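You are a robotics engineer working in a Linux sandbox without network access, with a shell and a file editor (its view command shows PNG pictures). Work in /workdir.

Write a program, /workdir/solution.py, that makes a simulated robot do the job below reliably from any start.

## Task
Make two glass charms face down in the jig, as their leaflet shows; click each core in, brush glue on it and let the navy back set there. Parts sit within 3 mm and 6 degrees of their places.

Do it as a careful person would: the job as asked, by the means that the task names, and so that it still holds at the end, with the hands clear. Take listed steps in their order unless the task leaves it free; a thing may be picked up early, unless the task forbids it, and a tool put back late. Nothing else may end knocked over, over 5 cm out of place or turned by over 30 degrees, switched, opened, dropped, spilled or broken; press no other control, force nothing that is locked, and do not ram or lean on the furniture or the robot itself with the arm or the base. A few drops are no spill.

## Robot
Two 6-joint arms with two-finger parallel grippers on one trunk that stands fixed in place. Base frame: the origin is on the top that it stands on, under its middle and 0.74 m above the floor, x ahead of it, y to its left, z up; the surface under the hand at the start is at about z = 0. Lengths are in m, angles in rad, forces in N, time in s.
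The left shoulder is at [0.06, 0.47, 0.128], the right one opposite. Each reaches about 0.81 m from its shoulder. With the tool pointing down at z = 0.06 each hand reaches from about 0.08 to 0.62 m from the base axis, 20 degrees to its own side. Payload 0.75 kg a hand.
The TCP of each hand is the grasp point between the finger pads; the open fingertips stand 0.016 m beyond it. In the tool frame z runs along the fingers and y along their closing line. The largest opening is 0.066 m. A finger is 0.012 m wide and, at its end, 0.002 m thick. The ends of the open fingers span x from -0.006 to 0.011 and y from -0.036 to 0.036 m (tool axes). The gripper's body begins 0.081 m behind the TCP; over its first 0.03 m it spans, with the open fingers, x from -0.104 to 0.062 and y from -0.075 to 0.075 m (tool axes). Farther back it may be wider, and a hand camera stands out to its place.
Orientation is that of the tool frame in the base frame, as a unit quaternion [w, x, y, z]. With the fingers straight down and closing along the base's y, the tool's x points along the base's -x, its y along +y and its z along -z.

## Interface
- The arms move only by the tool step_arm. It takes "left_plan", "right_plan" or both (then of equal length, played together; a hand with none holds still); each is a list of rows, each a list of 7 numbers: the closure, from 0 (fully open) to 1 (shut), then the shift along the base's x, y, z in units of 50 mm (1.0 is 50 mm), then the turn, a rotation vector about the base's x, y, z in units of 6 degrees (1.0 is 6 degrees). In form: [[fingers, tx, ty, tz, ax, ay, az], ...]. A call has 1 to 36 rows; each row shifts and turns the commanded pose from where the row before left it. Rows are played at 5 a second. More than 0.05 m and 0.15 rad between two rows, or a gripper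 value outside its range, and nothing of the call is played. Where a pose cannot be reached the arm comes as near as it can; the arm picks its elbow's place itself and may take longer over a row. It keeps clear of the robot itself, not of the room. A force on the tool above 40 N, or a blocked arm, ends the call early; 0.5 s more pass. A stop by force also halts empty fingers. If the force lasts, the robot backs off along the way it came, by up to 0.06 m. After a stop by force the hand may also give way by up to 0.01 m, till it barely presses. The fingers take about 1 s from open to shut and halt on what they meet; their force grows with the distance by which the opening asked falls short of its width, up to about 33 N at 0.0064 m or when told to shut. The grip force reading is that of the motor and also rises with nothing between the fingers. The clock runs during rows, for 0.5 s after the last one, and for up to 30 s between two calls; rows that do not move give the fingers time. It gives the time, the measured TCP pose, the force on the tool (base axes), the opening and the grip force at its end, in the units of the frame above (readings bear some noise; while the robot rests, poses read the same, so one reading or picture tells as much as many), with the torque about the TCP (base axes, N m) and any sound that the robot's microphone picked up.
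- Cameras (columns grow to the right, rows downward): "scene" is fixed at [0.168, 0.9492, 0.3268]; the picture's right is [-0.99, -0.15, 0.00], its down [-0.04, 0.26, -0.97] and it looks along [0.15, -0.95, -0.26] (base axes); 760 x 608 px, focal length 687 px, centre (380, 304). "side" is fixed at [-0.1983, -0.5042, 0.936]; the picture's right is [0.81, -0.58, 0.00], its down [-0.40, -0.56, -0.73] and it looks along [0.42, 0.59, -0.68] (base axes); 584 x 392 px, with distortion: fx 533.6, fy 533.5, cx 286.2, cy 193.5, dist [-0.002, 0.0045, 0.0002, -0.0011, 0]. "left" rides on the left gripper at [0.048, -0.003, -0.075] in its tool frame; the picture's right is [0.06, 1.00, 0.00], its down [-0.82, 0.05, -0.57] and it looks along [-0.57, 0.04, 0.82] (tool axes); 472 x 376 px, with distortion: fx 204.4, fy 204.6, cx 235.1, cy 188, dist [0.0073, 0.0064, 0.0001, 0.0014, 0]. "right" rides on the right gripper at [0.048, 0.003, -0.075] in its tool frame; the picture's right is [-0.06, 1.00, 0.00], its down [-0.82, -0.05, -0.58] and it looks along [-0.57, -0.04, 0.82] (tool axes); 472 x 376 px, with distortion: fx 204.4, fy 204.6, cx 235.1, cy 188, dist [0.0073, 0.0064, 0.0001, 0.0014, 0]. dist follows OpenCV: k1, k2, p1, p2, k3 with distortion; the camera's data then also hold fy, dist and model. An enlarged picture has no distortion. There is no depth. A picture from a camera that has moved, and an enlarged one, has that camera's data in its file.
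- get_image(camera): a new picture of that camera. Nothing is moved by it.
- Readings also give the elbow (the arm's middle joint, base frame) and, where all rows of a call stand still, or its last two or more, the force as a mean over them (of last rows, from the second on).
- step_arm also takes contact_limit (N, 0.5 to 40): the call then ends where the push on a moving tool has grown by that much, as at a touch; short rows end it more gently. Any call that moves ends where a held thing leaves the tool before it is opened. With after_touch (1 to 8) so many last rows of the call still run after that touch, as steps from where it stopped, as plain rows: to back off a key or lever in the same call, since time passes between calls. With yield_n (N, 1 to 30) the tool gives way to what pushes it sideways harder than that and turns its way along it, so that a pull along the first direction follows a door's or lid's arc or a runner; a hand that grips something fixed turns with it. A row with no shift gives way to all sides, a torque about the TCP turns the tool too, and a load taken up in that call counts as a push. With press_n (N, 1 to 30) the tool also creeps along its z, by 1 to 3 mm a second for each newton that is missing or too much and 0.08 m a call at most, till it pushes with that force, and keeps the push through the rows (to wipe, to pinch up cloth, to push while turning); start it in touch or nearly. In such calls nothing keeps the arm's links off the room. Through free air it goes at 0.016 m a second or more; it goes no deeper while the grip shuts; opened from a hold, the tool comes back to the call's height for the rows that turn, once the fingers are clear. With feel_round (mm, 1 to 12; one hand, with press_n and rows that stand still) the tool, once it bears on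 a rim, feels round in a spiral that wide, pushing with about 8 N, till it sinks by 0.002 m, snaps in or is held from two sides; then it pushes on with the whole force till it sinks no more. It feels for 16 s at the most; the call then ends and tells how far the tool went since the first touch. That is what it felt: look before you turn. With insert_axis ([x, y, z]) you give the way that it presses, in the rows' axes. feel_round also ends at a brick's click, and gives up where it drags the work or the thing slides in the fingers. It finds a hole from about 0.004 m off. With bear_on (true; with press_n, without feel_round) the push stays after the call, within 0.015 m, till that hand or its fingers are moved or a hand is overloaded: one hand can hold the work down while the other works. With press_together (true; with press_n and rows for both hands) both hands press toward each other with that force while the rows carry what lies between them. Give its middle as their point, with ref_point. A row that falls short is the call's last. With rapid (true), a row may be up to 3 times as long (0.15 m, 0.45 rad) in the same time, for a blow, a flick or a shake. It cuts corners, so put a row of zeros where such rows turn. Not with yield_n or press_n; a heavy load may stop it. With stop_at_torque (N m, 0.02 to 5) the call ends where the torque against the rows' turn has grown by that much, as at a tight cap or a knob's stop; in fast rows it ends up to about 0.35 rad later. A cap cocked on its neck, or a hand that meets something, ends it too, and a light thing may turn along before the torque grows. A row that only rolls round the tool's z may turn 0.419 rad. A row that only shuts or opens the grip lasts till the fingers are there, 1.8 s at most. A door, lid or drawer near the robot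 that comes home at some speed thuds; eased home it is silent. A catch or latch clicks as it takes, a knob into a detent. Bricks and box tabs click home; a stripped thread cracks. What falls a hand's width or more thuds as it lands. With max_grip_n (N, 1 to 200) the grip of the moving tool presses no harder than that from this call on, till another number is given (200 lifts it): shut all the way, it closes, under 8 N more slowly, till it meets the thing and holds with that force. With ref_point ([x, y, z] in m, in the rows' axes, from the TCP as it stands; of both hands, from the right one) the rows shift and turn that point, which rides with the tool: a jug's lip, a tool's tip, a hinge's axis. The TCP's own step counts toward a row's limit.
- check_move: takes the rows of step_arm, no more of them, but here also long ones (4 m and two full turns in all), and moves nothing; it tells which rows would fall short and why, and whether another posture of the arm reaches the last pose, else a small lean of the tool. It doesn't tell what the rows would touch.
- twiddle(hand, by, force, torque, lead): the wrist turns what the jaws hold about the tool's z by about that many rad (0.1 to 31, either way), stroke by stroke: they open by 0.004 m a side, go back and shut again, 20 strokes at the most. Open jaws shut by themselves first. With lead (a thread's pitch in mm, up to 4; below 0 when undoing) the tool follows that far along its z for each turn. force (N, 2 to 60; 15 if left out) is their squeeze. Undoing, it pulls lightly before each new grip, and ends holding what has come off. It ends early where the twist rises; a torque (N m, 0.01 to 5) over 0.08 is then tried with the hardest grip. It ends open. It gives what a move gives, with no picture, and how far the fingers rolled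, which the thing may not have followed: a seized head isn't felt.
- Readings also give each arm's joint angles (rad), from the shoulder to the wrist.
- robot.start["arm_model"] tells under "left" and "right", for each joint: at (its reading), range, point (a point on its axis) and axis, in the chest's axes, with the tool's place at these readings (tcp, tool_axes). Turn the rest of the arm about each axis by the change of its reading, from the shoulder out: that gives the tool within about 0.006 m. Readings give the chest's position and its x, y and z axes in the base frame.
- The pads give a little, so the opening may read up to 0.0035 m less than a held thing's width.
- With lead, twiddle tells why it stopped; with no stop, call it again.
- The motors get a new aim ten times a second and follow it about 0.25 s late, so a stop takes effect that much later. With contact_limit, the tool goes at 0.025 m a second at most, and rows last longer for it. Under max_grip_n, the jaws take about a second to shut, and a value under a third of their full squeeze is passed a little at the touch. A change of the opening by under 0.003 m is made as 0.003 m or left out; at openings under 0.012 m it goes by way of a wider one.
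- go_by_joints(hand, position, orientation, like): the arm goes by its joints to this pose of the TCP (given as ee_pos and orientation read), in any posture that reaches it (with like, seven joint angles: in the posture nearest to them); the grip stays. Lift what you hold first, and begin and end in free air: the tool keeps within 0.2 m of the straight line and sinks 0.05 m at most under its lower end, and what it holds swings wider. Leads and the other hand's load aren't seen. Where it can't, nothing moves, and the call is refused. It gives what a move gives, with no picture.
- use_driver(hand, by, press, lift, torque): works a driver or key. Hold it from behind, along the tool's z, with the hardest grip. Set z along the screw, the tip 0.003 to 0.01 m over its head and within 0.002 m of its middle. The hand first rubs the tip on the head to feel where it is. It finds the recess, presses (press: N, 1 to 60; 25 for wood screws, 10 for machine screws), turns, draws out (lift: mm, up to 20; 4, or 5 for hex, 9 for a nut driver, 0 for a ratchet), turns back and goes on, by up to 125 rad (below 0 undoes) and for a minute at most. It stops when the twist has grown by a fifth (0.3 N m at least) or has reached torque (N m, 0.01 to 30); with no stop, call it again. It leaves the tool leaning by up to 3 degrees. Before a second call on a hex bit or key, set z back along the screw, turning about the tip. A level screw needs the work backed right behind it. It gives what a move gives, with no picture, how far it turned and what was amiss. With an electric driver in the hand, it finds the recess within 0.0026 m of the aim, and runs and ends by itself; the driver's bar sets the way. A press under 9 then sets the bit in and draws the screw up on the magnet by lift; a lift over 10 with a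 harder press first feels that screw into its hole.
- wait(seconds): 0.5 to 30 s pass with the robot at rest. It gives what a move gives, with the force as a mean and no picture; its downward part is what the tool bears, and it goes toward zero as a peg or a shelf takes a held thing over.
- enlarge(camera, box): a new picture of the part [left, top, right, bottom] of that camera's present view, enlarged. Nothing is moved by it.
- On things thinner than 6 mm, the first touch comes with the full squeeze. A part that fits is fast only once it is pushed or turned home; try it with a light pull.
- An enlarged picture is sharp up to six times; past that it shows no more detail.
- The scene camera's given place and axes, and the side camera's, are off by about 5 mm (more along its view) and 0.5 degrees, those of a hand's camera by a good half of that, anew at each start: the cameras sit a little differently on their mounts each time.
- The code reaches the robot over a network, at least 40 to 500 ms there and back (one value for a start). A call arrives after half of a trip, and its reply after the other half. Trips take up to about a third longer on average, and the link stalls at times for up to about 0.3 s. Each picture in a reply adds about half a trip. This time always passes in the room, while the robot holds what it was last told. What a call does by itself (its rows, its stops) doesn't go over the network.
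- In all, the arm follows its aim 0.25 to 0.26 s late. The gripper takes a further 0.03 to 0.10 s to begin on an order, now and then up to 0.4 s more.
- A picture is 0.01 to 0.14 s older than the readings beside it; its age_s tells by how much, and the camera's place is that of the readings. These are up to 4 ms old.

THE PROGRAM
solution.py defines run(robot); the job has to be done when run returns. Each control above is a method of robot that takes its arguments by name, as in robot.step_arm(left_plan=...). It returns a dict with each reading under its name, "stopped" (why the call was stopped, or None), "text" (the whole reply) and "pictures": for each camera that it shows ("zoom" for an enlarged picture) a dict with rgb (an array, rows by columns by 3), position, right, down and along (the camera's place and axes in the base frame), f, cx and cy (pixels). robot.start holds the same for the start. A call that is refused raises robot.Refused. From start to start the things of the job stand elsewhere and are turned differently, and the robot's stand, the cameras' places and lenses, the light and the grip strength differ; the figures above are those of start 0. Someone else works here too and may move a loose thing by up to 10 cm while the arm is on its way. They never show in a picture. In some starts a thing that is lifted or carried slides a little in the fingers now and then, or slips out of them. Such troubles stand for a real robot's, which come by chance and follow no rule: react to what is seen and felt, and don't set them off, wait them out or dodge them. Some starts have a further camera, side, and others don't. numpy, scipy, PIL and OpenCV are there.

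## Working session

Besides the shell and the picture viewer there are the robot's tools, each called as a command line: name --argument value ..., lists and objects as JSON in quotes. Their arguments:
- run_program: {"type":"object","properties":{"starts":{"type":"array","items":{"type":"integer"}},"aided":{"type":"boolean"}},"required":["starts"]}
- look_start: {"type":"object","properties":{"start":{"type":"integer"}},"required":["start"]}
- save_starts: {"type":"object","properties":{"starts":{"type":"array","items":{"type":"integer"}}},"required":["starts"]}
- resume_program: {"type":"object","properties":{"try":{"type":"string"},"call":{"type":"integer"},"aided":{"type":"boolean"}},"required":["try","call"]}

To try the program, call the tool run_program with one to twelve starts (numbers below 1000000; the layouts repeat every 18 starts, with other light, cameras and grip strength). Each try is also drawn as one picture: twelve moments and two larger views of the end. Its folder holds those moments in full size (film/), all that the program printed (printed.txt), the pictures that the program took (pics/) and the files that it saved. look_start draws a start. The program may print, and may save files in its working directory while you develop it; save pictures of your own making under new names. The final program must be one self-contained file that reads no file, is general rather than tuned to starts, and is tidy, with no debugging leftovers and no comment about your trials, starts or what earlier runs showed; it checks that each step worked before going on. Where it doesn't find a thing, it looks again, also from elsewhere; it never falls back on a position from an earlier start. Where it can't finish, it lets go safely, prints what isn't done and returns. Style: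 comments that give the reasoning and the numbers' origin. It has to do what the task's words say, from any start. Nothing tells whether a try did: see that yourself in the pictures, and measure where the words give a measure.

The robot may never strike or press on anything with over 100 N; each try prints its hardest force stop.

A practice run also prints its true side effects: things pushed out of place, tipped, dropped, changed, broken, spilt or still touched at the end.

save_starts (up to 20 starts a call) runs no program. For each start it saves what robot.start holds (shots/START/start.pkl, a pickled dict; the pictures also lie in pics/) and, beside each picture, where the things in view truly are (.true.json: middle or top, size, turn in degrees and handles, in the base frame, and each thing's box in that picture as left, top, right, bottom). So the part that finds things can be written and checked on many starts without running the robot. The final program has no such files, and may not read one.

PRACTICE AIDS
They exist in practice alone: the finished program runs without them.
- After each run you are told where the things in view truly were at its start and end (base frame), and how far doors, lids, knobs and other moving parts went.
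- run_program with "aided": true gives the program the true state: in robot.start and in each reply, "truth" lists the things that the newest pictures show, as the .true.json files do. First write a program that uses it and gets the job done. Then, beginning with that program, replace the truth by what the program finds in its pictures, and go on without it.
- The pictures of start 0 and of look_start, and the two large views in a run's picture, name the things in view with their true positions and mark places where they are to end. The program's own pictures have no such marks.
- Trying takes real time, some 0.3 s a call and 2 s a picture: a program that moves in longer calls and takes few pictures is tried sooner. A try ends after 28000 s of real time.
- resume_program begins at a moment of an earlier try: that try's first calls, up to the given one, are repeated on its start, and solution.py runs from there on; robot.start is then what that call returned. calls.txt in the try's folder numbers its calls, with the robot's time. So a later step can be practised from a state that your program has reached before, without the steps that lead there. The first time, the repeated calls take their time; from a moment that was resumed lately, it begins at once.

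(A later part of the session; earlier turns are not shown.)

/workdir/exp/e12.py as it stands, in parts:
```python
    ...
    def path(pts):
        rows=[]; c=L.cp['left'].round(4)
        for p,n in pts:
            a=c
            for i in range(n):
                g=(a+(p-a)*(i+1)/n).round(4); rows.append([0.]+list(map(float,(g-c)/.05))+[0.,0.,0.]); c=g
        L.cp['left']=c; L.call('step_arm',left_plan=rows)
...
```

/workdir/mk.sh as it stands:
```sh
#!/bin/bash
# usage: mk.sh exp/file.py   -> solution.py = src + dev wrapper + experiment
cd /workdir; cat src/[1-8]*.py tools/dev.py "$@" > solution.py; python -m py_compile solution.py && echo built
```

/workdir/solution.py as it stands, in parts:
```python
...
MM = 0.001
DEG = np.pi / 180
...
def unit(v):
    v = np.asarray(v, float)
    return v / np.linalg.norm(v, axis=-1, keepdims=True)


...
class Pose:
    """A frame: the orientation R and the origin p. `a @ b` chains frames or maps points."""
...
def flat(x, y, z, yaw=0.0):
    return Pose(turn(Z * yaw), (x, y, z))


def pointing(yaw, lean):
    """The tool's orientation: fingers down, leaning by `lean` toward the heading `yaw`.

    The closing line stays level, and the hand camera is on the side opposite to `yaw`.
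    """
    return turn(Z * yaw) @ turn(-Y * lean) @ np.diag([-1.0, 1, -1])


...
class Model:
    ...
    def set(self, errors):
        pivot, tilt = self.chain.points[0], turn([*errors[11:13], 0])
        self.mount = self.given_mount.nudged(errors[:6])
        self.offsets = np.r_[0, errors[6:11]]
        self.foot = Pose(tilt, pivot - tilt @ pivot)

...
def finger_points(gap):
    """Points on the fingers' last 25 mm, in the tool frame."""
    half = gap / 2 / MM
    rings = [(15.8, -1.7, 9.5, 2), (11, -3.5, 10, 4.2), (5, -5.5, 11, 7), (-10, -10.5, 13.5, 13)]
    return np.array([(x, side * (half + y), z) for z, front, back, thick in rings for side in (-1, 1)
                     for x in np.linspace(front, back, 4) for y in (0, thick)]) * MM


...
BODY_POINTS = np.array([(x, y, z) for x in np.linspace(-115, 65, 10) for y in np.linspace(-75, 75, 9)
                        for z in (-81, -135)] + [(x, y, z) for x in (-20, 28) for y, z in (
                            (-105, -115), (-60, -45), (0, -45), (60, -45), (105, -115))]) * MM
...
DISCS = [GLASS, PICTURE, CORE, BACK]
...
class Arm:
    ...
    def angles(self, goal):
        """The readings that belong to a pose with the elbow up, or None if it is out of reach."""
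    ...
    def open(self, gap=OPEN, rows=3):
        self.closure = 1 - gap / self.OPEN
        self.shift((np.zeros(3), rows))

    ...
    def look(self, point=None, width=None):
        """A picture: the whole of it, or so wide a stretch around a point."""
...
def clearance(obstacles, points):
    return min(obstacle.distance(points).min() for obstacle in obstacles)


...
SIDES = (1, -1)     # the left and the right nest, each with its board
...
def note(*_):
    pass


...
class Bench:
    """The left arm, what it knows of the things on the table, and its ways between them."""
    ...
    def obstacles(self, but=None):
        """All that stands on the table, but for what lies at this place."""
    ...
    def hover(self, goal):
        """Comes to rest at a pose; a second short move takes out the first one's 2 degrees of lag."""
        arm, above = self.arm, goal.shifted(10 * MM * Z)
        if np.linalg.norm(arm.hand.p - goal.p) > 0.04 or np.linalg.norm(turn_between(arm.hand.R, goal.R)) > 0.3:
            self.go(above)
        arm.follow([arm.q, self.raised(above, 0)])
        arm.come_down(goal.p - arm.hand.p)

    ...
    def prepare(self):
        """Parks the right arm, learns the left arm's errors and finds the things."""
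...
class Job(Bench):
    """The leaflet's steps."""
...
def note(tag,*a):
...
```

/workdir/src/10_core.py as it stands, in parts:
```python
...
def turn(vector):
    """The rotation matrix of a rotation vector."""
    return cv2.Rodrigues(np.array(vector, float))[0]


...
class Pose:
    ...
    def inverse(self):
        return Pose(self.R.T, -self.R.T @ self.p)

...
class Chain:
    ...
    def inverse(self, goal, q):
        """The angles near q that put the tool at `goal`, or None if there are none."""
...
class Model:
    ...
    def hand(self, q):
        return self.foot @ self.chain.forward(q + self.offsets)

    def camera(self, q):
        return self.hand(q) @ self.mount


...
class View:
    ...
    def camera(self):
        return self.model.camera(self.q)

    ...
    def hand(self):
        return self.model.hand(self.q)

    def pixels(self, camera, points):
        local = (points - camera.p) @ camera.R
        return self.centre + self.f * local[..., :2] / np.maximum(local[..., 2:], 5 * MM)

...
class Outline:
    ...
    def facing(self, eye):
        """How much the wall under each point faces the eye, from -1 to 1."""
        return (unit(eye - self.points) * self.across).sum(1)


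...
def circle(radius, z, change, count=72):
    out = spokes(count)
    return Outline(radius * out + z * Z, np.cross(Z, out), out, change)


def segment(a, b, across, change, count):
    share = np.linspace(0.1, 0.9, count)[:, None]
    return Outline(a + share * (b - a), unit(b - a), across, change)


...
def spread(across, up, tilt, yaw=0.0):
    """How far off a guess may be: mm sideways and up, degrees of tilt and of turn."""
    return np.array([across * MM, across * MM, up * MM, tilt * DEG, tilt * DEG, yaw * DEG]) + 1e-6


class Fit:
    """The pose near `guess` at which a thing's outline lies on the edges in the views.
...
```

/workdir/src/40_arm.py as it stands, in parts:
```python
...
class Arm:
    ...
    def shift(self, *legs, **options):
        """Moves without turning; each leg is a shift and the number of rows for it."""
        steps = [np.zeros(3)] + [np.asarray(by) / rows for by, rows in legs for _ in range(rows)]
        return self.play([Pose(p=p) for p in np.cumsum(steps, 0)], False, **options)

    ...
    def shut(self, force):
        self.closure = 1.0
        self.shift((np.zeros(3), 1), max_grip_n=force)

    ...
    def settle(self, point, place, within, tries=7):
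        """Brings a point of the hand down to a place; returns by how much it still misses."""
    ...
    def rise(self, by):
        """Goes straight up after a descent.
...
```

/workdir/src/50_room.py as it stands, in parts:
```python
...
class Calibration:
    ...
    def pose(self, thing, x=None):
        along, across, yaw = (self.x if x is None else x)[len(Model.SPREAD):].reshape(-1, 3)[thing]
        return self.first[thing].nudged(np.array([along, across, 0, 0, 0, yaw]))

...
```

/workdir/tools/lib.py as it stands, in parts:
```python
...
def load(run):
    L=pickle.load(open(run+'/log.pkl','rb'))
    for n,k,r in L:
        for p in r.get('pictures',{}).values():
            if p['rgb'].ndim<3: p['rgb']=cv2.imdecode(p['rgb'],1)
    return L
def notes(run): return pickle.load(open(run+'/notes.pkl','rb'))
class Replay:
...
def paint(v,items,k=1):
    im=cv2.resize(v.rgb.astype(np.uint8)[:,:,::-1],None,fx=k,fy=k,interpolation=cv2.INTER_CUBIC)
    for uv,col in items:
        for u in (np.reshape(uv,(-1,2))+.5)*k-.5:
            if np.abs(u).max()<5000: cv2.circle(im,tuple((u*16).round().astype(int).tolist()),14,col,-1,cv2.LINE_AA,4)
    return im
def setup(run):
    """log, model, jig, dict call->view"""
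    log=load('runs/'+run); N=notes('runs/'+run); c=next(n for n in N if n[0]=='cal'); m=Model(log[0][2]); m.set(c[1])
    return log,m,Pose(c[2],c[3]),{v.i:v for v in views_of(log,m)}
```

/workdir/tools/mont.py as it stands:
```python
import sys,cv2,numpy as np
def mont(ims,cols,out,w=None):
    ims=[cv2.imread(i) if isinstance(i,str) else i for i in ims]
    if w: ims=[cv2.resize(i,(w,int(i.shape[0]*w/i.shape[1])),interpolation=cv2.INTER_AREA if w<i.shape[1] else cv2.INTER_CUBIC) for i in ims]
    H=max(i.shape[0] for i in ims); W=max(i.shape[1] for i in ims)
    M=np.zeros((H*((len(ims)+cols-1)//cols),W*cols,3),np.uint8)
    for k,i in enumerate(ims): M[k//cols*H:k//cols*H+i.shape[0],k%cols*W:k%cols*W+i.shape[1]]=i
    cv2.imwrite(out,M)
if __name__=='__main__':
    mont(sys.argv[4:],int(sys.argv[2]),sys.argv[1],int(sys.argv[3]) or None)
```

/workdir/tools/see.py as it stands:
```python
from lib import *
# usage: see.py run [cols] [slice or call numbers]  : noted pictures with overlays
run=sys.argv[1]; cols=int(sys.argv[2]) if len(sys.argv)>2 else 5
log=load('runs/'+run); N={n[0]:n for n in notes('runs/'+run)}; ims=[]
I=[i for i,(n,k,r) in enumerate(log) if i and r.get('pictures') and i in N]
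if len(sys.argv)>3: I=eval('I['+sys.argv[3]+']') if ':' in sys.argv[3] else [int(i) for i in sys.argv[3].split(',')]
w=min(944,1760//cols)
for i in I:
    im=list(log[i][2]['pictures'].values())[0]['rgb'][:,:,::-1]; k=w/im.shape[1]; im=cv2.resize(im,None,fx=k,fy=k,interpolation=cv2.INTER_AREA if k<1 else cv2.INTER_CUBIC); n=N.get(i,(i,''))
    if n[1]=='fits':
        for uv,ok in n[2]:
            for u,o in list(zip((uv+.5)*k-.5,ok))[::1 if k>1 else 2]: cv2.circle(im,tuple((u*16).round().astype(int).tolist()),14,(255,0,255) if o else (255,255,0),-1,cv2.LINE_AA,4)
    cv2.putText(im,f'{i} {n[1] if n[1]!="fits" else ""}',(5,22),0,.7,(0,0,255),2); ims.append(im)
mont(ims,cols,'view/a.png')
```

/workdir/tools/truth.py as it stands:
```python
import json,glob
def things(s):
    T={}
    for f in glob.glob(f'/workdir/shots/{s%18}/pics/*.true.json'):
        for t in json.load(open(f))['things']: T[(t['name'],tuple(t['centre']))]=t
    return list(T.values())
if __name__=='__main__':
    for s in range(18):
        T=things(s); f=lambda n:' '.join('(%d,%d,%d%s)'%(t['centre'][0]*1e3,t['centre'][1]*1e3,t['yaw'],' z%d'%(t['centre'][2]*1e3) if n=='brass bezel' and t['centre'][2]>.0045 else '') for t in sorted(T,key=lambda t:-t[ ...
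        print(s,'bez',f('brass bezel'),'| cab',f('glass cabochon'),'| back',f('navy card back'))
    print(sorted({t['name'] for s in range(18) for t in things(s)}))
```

View /workdir/view/a.png

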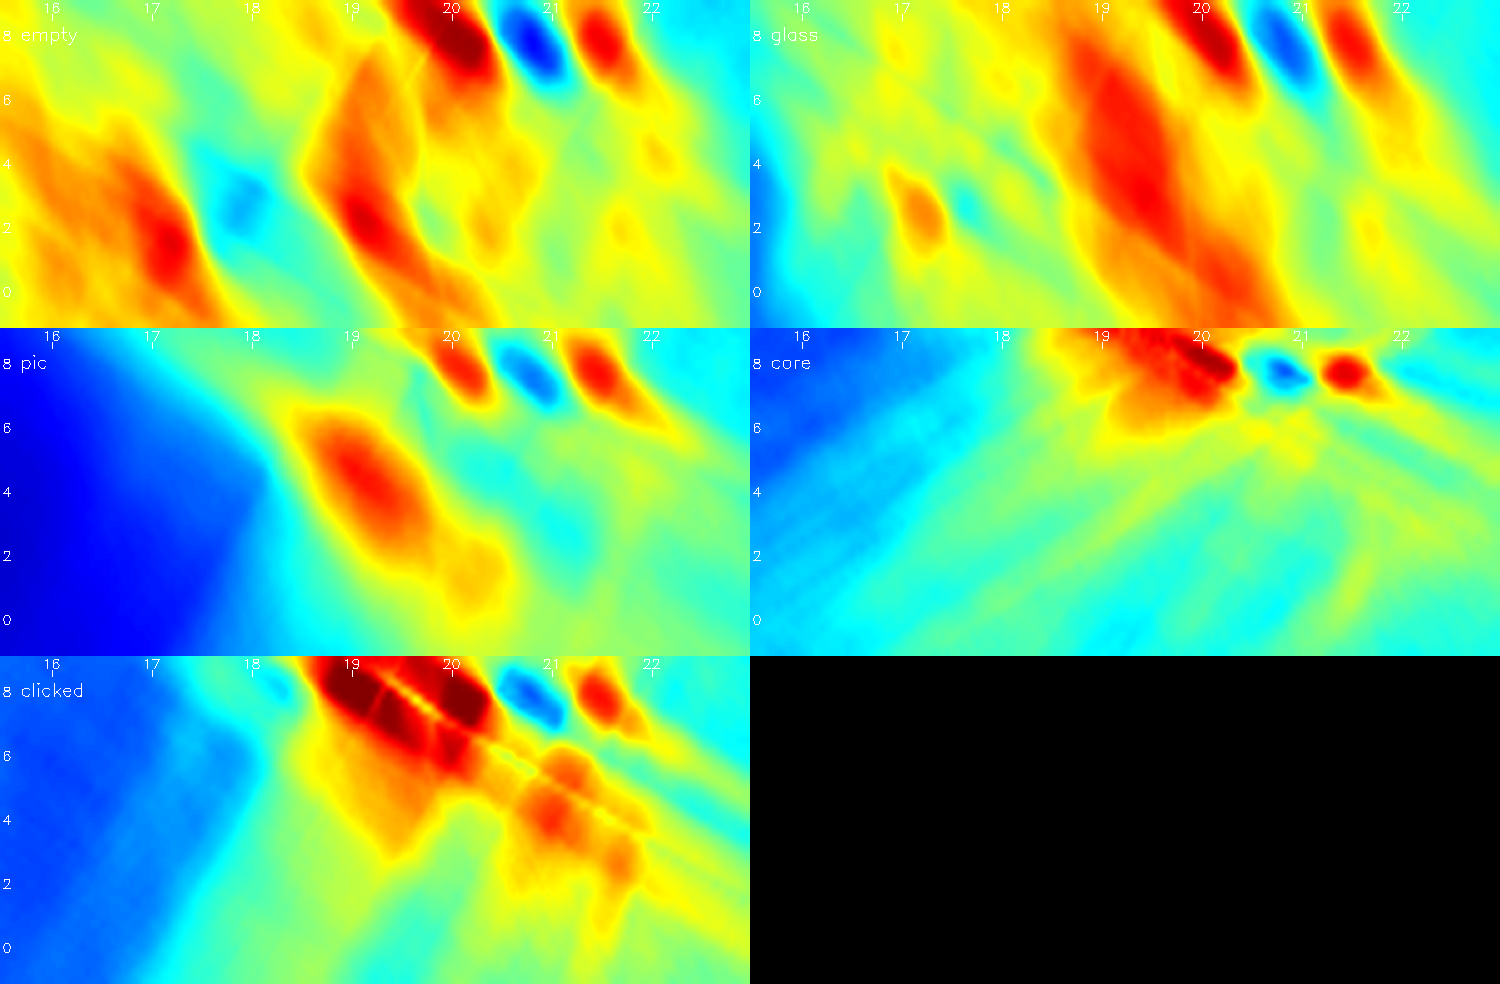

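```bash
cd /workdir && python - <<'E'
import sys; sys.path.insert(0,'tools')
from lib import *
from truth import things
for t in things(15):
    if t['name'] in('brush glue','right layer board','navy card back','sample charm'): print(t)
log,m,jig,V=setup('020_start15')
ims=[]
for i,v in V.items():
    if v.kind=='get_image': ims.append(cv2.resize(v.raw[:,:,::-1],None,fx=1.24,fy=1.24))
mont(ims,3,'view/a.png')
E
tail -5 runs/020_start15/calls.txt; ls runs
```

```text
{'name': 'navy card back', 'centre': [0.338, 0.314, 0.019], 'size': [0.038, 0.038, 0.001], 'yaw': -110.0, 'tilt': 0, 'foot_top_z': [0.018, 0.019], 'box': [108, 44, 139, 78]}
{'name': 'navy card back', 'centre': [0.39, -0.02, 0.019], 'size': [0.038, 0.038, 0.001], 'yaw': -100.0, 'tilt': 0, 'foot_top_z': [0.018, 0.019]}
238 580.8 s step_arm
239 582.4 s step_arm
240 584.5 s step_arm
241 584.9 s enlarge
242 586.9 s step_arm
002_start1
003_start4
003_start6
004_start0
005_start0
006_start3
007_start6
008_start0
008_start1
008_start14
008_start6
009_start0
009_start6
010_start0
011_start0
011_start1
012_start0
013_start1
013_start3
014_start1
014_start3
015_start1
015_start3
016_start13
016_start9
017_start10
017_start15
018_start10
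018_start15
019_start16
020_start10
020_start15
```

View /workdir/view/a.png

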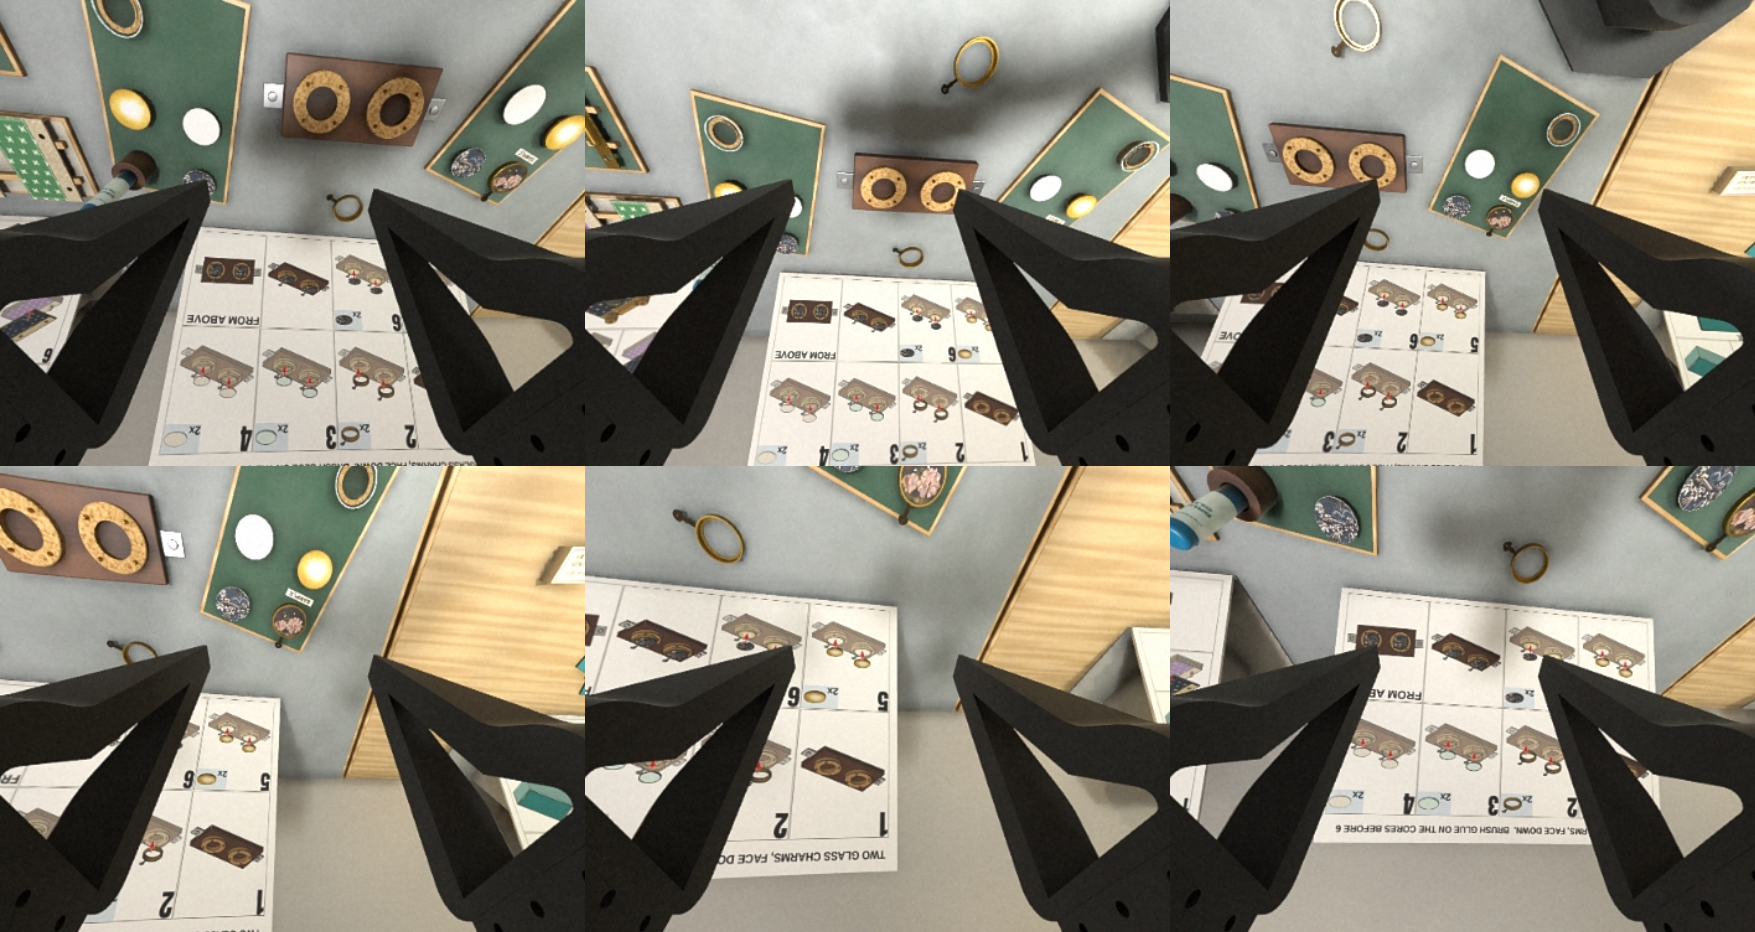

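```bash
cd /workdir && cat > tools/mkres.py <<'E'
# usage: mkres.py run exp.py : solution.py that resumes with the knowledge that prepare() had in that run
from lib import *
run=sys.argv[1]; log=load('runs/'+run); N=notes('runs/'+run); st=log[0][2]
S=next((n[1] for n in N if n[0]=='state'),None)
if S is None:
    J=Bench(Replay(log)); J.prepare(); P=lambda p:(p.R.tolist(),p.p.tolist())
    S=dict(cal=next(n for n in N if n[0]=='cal')[1].tolist(),jig=P(J.jig),leaflet=P(J.leaflet),boards={s:P(b) for s,b in J.boards.items()})
    N.append(('state',S)); pickle.dump(N,open('runs/'+run+'/notes.pkl','wb'))
pic={k:(np.asarray(v).tolist() if k!='rgb' else None) for k,v in st['pictures']['left'].items()}
head={'arm_model':st['arm_model'],'chest position':st['chest position'],'pictures':{'left':pic}}
txt=f'''
STATE={S!r}
HEAD={head!r}
def resumed(robot,stack=4,closure=0):
    HEAD['pictures']['left']['rgb']=np.zeros((376,472,3),np.uint8)
    r=robot.start if 'left_ee_pos' in robot.start else robot._r.wait(seconds=.5)
    robot.start={{**r,**HEAD}}; robot.log[0]=('start',{{}},robot.start)
    J=Job(robot); P=lambda p:Pose(np.array(p[0]),p[1]); J.arm.model.set(np.array(STATE['cal'])); J.arm.closure=closure
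    J.jig=P(STATE['jig']); J.leaflet=P(STATE['leaflet']); J.boards={{s:P(b) for s,b in STATE['boards'].items()}}
    J.stacks={{s:(['bezel']+DISCS)[:n] for s,n in zip(SIDES,np.broadcast_to(stack,2))}}
    robot.notes+=[('cal',np.array(STATE['cal']),J.jig.R,J.jig.p),('state',STATE)]
    return J
'''
open('exp/_head.py','w').write(txt); os.system('./mk.sh exp/_head.py '+' '.join(sys.argv[2:]))
print(S['boards'])
E
cat > exp/b1.py <<'E'
def experiment(robot):
    J=resumed(robot,4,1); arm=J.arm; arm.open()
    b=J.boards[-1]@flat(70*MM,-35*MM,0); away=b.p-arm.chain.points[0]; h=np.arctan2(away[1],away[0]); print(b.p,h/DEG,np.hypot(*away[:2]))
    for yaw,lean,back,z in((0,35,.03,.14),(0,45,.05,.09),(0,60,.05,.075),(35,50,.05,.09),(-25,50,.05,.09)):
        R=pointing(h+yaw*DEG,lean*DEG); g=Pose(R,b.p+z*Z-back*unit(R[:,2]*[1,1,0]))
        if arm.angles(g) is None: print('no',yaw,lean); continue
        print(yaw,lean,clearance(J.obstacles(),g@BODY_POINTS),clearance(J.obstacles(),g@finger_points(.066)))
        J.hover(g); arm.look(b.p+.065*Z,.16); note('pic')
    print([t for t in robot.log[-1][2]['truth'] if 'brush' in t['name']])
E
python tools/mkres.py 020_start15 exp/b1.py
```

```text
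built
bezel [428.  193.5   0. ] 0.753071
bezel [147.5 205.5   0. ] 0.7043663
{1: ([[0.9441895820862554, 0.3294025395770081, 3.6783757564588306e-11], [-0.3294025395770081, 0.9441895820862555, -1.5966131332414912e-10], [-8.732368276364532e-11, 1.3863388554591103e-10, 1.0]], [0.2804133763009815, 0.3804126843025559, 3.2728998104157244e-09]), -1: ([[0.988176881017623, 0.1533181392473914, -2.4093624631553406e-10], [-0.1533181392473914, 0.988176881017623, 4.944298447830461e-10], [3.1389269219869056e-10, -4.516442449373898e-10, 1.0]], [0.31745723205276527, -0.03356213837104868, 6.129583404337099e-09])}
```

resume_program --try "020_start15" --call 242 --aided true

```text
start 15: the program ran to its end; ended at 630 s after 20 calls; force stops 0; side effects: none; picture: runs/021_start15/film.png
truly, at the start (base frame, m): brass bezel middle [0.417, 0.176, 0.004], turned 149.0 degrees; glass cabochon middle [0.22, 0.432, 0.018], turned -110.0 degrees; picture disc middle [0.27, 0.339, 0.019], turned -110.0 degrees; navy card back middle [0.338, 0.314, 0.019], turned -110.0 degrees; brass bezel middle [0.148, 0.194, 0.004], turned -136.0 degrees; glass cabochon middle [0.228, -0.063, 0.018], turned -100.0 degrees; picture disc middle [0.319, -0.008, 0.019], turned -100.0 degrees; navy card back middle [0.39, -0.02, 0.019], turned -100.0 degrees; inked core middle [0.295, 0.404, 0.02], turned -110.0 degrees; inked core middle [0.307, -0.077, 0.02], turned -100.0 degrees; album page middle [0.375, -0.463, 0.017], turned -90.0 degrees; album page middle [0.375, -0.551, 0.017], turned -90.0 degrees; album front cover middle [0.375, -0.375, 0.018], turned -90.0 degrees; album leaflet middle [0.559, -0.375, 0.133], turned -90.0 degrees; page board middle [0.375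, -0.375, 0.008], turned -90.0 degrees; nut board middle [0.245, -0.525, 0.004], turned -90.0 degrees
truly, at the end (base frame, m): brass bezel middle [0.294, 0.12, 0.024], turned -90.0 degrees; glass cabochon middle [0.284, 0.2, 0.02], turned -91.0 degrees; picture disc middle [0.284, 0.201, 0.024], turned -91.0 degrees; navy card back middle [0.338, 0.314, 0.019], turned -110.0 degrees; brass bezel middle [0.294, 0.2, 0.024], turned -92.0 degrees; glass cabochon middle [0.284, 0.12, 0.02], turned -86.0 degrees; picture disc middle [0.284, 0.12, 0.024], turned -91.0 degrees; navy card back middle [0.39, -0.02, 0.019], turned -100.0 degrees; inked core middle [0.284, 0.2, 0.026], turned -91.0 degrees; inked core middle [0.284, 0.12, 0.026], turned -90.0 degrees; brush glue middle [0.371, -0.088, 0.068], turned -100.0 degrees; right layer board middle [0.308, -0.041, 0.022], turned -100.0 degrees; album page middle [0.375, -0.199, 0.017], turned -90.0 degrees; album page middle [0.375, -0.463, 0.017], turned -90.0 degrees; album page middle [0.375, -0.551, 0.017], turned -90.0 degrees; album front cover middle [0.375, -0.375, 0.018], turned -90.0 degrees
[ 0.38 -0.08  0.  ] -59.66837561559147 0.6361601425668599
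0 35 0.06433337073914483 0.027074270977231193
0 45 0.05953964322953258 0.03138992909229968
0 60 0.040989914098830724 0.026345298714713895
35 50 0.06330458071580661 0.030810410618394457
-25 50 0.06256859929303184 0.02942643282664513
[{'name': 'brush glue', 'centre': [0.371, -0.088, 0.068], 'size': [0.016, 0.016, 0.108], 'yaw': -100.0, 'tilt': 0, 'foot_top_z': [0.014, 0.122]}]
```

```bash
cd /workdir && python tools/see.py 021_start15 3
```

```text
(no output)
```

View /workdir/view/a.png

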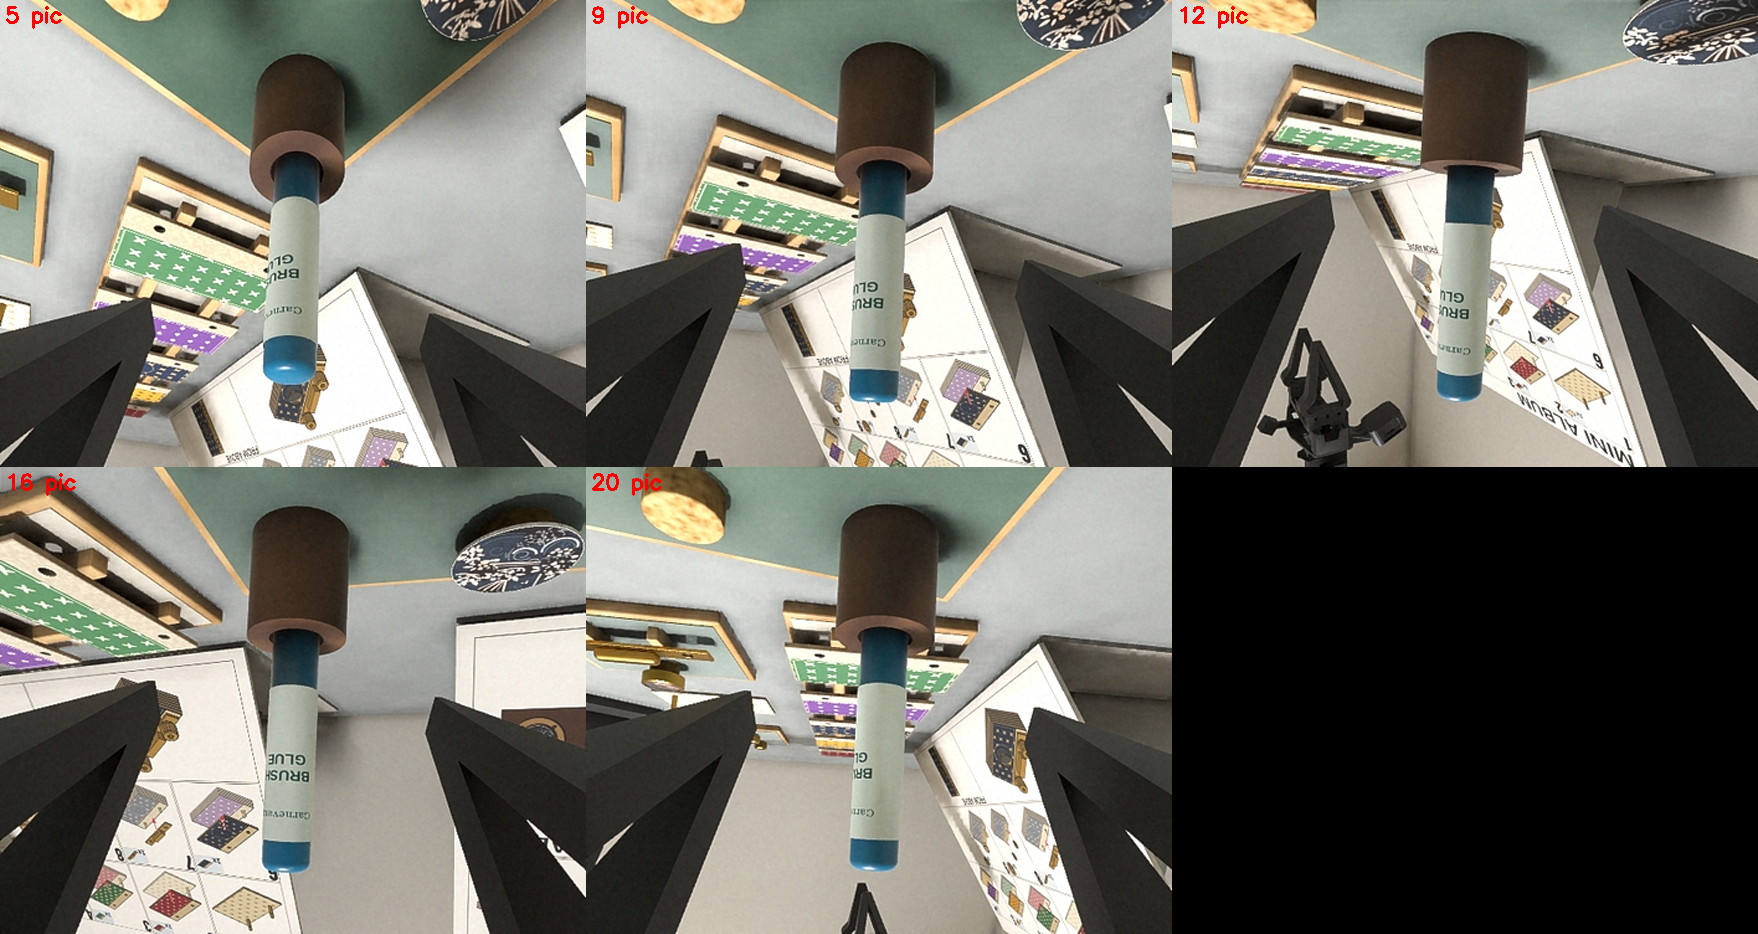

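```bash
cd /workdir && cat >> src/20_shapes.py <<'E'

BRUSH_ON_BOARD = np.array([70, -35, 0]) * MM
BRUSH_RADIUS, BRUSH_TIP, BRUSH_TOP, HOLDER_TOP = np.array([8, 14, 122, 44]) * MM


def flanks(eye, radius, low, high, change):
    """The two straight edges of an upright cylinder."""
    angle, half = np.arctan2(eye[1], eye[0]), np.arccos(radius / np.hypot(eye[0], eye[1]))
    edges = []
    for side in (-1, 1):
        out = turn(Z * (angle + side * half)) @ X
        edges.append(segment(radius * out + low * Z, radius * out + high * Z, out, change, 24))
    return edges[0] + edges[1]


def holder_outline(eye):
    """The brush's holder; its frame is on the table under its middle."""
    foot, top = circle(15 * MM, 8 * MM, [-0.2, 1, 0.8]), circle(14.7 * MM, HOLDER_TOP, 0)
    sight = unit((top.points - eye)[:, :2])
    beside = np.abs(sight[:, 0] * eye[1] - sight[:, 1] * eye[0]) > BRUSH_RADIUS + 1.5 * MM
    return (foot[foot.facing(eye) > 0] + top[beside | (top.facing(eye) > 0)]
            + flanks(eye, 15 * MM, 8 * MM, HOLDER_TOP, 0))


def brush_outline(eye):
    """The brush, in the frame that its holder has while it stands in it."""
    return flanks(eye, BRUSH_RADIUS, HOLDER_TOP, BRUSH_TOP, 0)
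E
cat > tools/t12.py <<'E'
from lib import *
log,m,jig,V=setup('021_start15'); S=next(n[1] for n in notes('runs/021_start15') if n[0]=='state'); b=Pose(np.array(S['boards'][-1][0]),S['boards'][-1][1]); g=b@Pose(p=BRUSH_ON_BOARD); ims=[]
for i,v in V.items():
    f=Fit([v],holder_outline,g,spread(3,.5,.2)); f2=Fit([v],brush_outline,f.pose,spread(.7,0,.7)); print(i,(f.pose.p-g.p)*1e3,f.support,(f2.pose.p-f.pose.p)*1e3,f2.pose.slant/DEG,f2.support)
    it=[(v.pixels(v.camera,f.pose@holder_outline(f.pose.inverse()@v.camera.p).points),(255,0,255)),(v.pixels(v.camera,f2.pose@brush_outline(f2.pose.inverse()@v.camera.p).points),(0,255,255))]
    e=f.pose.inverse()@v.camera.p; u=unit(e*[1,1,0]); it+=[(v.pixels(v.camera,f.pose@(u*8*MM+np.arange(50,125,10)[:,None]*Z*MM)),(0,0,255)),(v.pixels(v.camera,f.pose@circle(9.25*MM,44*MM,0,24).points),(0,255,0))]
    ims.append(paint(v,it,2)[:,300:650])
f=Fit(list(V.values()),holder_outline,g,spread(3,1,.2)); print((f.pose.p-g.p)*1e3,f.support,b.inverse()@f.pose.p*1e3)
mont(ims,5,'view/a.png')
E
python tools/t12.py
```

```text
5 [-1.96  1.67  0.64] 0.4962962962962963 [ 0.7   0.64 -0.  ] 0.44383817551662036 0.7916666666666666
9 [-2.17  1.31  0.46] 0.5661764705882353 [ 0.56  0.76 -0.  ] 0.9336720500568502 0.8333333333333334
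12 [-2.06  2.53  0.74] 0.5514705882352942 [ 0.85  0.55 -0.  ] 0.16255498259769927 0.7291666666666666
16 [-2.34  2.2   0.29] 0.4740740740740741 [-0.61 -0.97 -0.  ] 0.5539913592012083 0.7291666666666666
20 [-1.14  3.41  0.2 ] 0.42962962962962964 [ 1.04  0.02 -0.  ] 0.19218191229491216 0.625
[-1.51  1.58  0.24] 0.4941002949852507 [ 68.27 -33.67   0.24]
```

View /workdir/view/a.png

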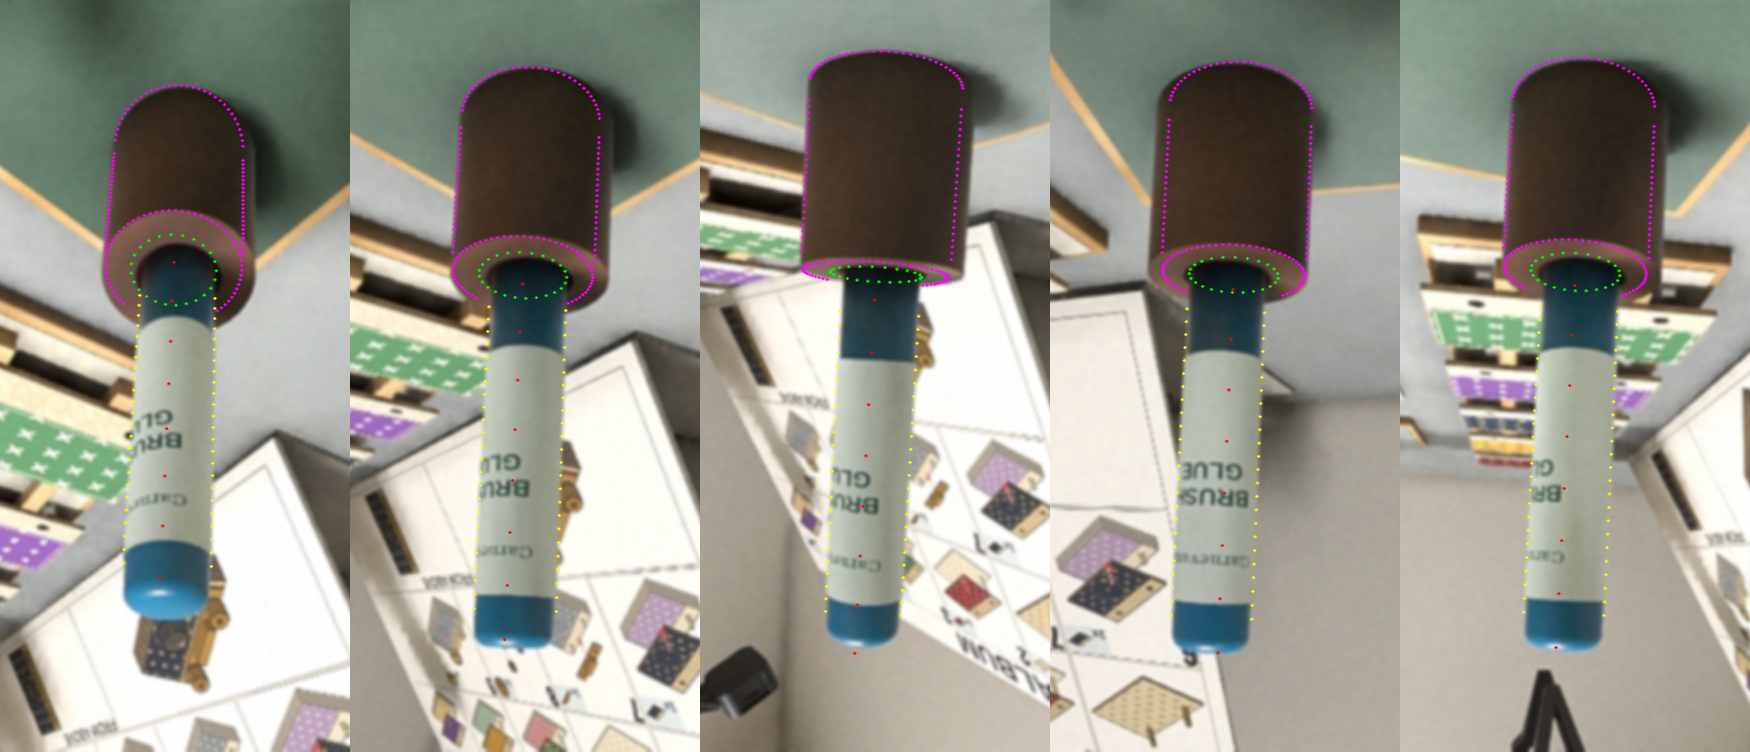

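```bash
cd /workdir && cat > tools/t12.py <<'E'
from lib import *
log,m,jig,V=setup('021_start15'); S=next(n[1] for n in notes('runs/021_start15') if n[0]=='state'); b=Pose(np.array(S['boards'][-1][0]),S['boards'][-1][1]); g=b@Pose(p=BRUSH_ON_BOARD); ims=[]
def H(r,top_,rt):
  def o(eye):
    foot, top = circle(r * MM, 8 * MM, [-0.2, 1, 0.8]), circle(rt * MM, top_*MM, 0)
    sight = unit((top.points - eye)[:, :2])
    beside = np.abs(sight[:, 0] * eye[1] - sight[:, 1] * eye[0]) > BRUSH_RADIUS + 1.5 * MM
    return (foot[foot.facing(eye) > 0] + top[beside | (top.facing(eye) > 0)] + flanks(eye, r * MM, 8 * MM, top_*MM, 0))
  return o
W=list(V.values())
for r in(15.5,16,16.5,17):
  for t in(43,44,45):
    f=Fit(W,H(r,t,r),g,spread(3,1,.2)); print(r,t,b.inverse()@f.pose.p*1e3,round(f.support,2))
f=Fit(W,H(16,44,16),g,spread(3,1,.2)); g=f.pose
for r in(7,7.25,7.5,7.75,8):
    f=Fit(W,lambda e:flanks(e,r*MM,.044,.122,0),g,spread(.7,0,.7)); print(r,(f.pose.p-g.p)*1e3,f.pose.slant/DEG,round(f.support,2))
for v in W:
    f=Fit([v],H(16,44,16),g,spread(3,.5,.2)); print((f.pose.p-g.p)*1e3,f.support)
    it=[(v.pixels(v.camera,f.pose@H(16,44,16)(f.pose.inverse()@v.camera.p).points),(255,0,255))]
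    e=f.pose.inverse()@v.camera.p; u=unit(e*[1,1,0]); it+=[(v.pixels(v.camera,f.pose@(u*7.5*MM+np.arange(50,125,10)[:,None]*Z*MM)),(0,0,255)),(v.pixels(v.camera,f.pose@circle(9.5*MM,44*MM,0,24).points),(0,255,0))]
    ims.append(paint(v,it,2)[:,300:650])
mont(ims,5,'view/a.png')
E
python tools/t12.py
```

```text
15.5 43 [ 68.34 -33.44   0.73] 0.5
15.5 44 [ 68.94 -33.8    0.14] 0.56
15.5 45 [ 69.39 -34.28  -0.68] 0.53
16 43 [ 69.18 -33.84   0.43] 0.55
16 44 [ 69.52 -34.32  -0.05] 0.61
16 45 [ 69.89 -34.87  -0.88] 0.57
16.5 43 [ 69.92 -34.36   0.18] 0.64
16.5 44 [ 70.16 -34.82  -0.29] 0.74
16.5 45 [ 70.52 -35.35  -1.06] 0.73
17 43 [ 70.38 -34.82   0.08] 0.76
17 44 [ 70.71 -35.19  -0.49] 0.85
17 45 [ 71.08 -35.56  -1.2 ] 0.81
7 [ 1.29 -0.37 -0.  ] 0.43225626035133374 0.45
7.25 [ 0.71 -0.36 -0.  ] 0.5481120791339994 0.42
7.5 [ 1.04 -0.23  0.  ] 0.5913658498421616 0.38
7.75 [1.07 0.05 0.  ] 0.4791169900718782 0.49
8 [ 0.81 -0.08 -0.  ] 0.47159893233445876 0.63
[-0.67  0.93  2.08] 0.7132352941176471
[-1.28  1.89  2.1 ] 0.8897058823529411
[0.3  0.8  0.26] 0.7445255474452555
[-3.    0.45  1.28] 0.8102189781021898
[0.29 2.52 1.01] 0.708029197080292
```

View /workdir/view/a.png

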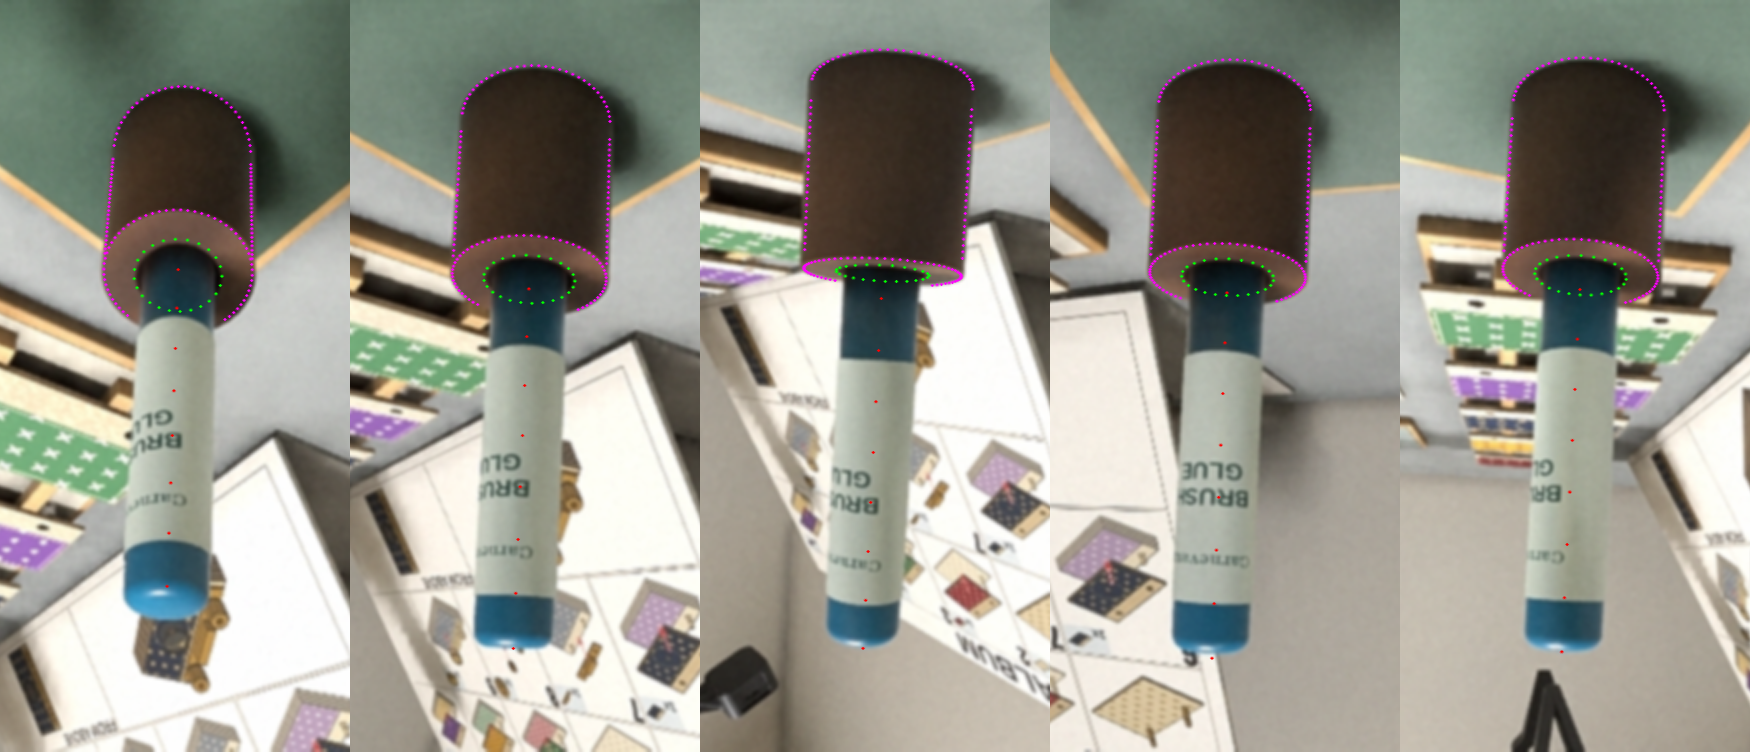

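```bash
cd /workdir && sed -i 's/circle(15 \* MM, 8 \* MM/circle(17 * MM, 8 * MM/; s/circle(14.7 \* MM, HOLDER_TOP/circle(17 * MM, HOLDER_TOP/; s/flanks(eye, 15 \* MM, 8/flanks(eye, 17 * MM, 8/; s/np.array(\[70, -35, 0\])/np.array([71, -35, 0])/' src/20_shapes.py && cat > exp/b2.py <<'E'
def tell(robot,name='brush'):
    print('   T',[(t['centre'],t['tilt'],t['foot_top_z']) for t in robot.log[-1][2].get('truth',[]) if name in t['name']])
def experiment(robot):
    J=resumed(robot,4,1); arm=J.arm; arm.open()
    b=J.boards[-1]@Pose(p=BRUSH_ON_BOARD); away=b.p-arm.chain.points[0]; h=np.arctan2(away[1],away[0])
    R=pointing(h,45*DEG); pt=np.array([3,0,4])*MM; grip=b.p+75*MM*Z; fw=unit(R[:,2]*[1,1,0])
    J.hover(Pose(R,grip-R@pt-.04*fw+.02*Z)); v=arm.look(b.p+.05*Z,.12); f=Fit([v],holder_outline,b,spread(3,.5,.2)); note('fits',f); print((f.pose.p-b.p)*1e3,f.support)
    b=f.pose; grip=b.p+75*MM*Z; arm.open(40*MM,2)
    arm.shift((.04*fw,4)); print('miss',arm.settle(pt,grip,np.ones(3)*MM)*1e3); arm.shut(20); print(arm.gap); held=arm.hand.inverse()@b; tip=held@(BRUSH_TIP*Z)
    arm.look(b.p+.05*Z,.12); note('pic'); tell(robot); p0=arm.hand@tip
    arm.rise(.06); print('rose',(arm.hand@tip-p0)*1e3,arm.force)
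    arm.look(arm.hand@tip,.1); note('pic'); tell(robot)
    J.load=held@(np.arange(14,123,10)[:,None]*Z*MM)
    nest=J.nest(1); core=nest.p+8*MM*Z; away=core-arm.chain.points[0]; h2=np.arctan2(away[1],away[0]); R2=turn(Z*(h2-h))@held.R.T
    R2=pointing(h2,45*DEG); print('tip',tip*1e3)
    J.hover(Pose(R2,core+.025*Z-R2@tip)); arm.look(core+.01*Z,.08); note('pic')
    print('miss',arm.settle(tip,core+3*MM*Z,np.ones(3)*MM)*1e3); arm.look(core,.06); note('pic')
    for i in range(7):
        arm.shift((-1.2*MM*Z,4),(np.zeros(3),2)); print(i,(arm.hand@tip-core)*1e3,arm.force,arm.reply['text'].split('chest axes')[1].split('\n')[1:]); arm.look(core,.06); note('pic'); tell(robot)
    y=arm.hand.R[:,1]
    for d in (10,-20,10):
        arm.shift((d*MM*y,8)); print(d,(arm.hand@tip-core)*1e3,arm.force,arm.reply['text'].split('chest axes')[1].split('\n')[1:])
    arm.rise(.02); arm.look(core,.06); note('pic'); tell(robot); tell(robot,'core')
E
python tools/mkres.py 020_start15 exp/b2.py >/dev/null
```

```text
(no output)
```

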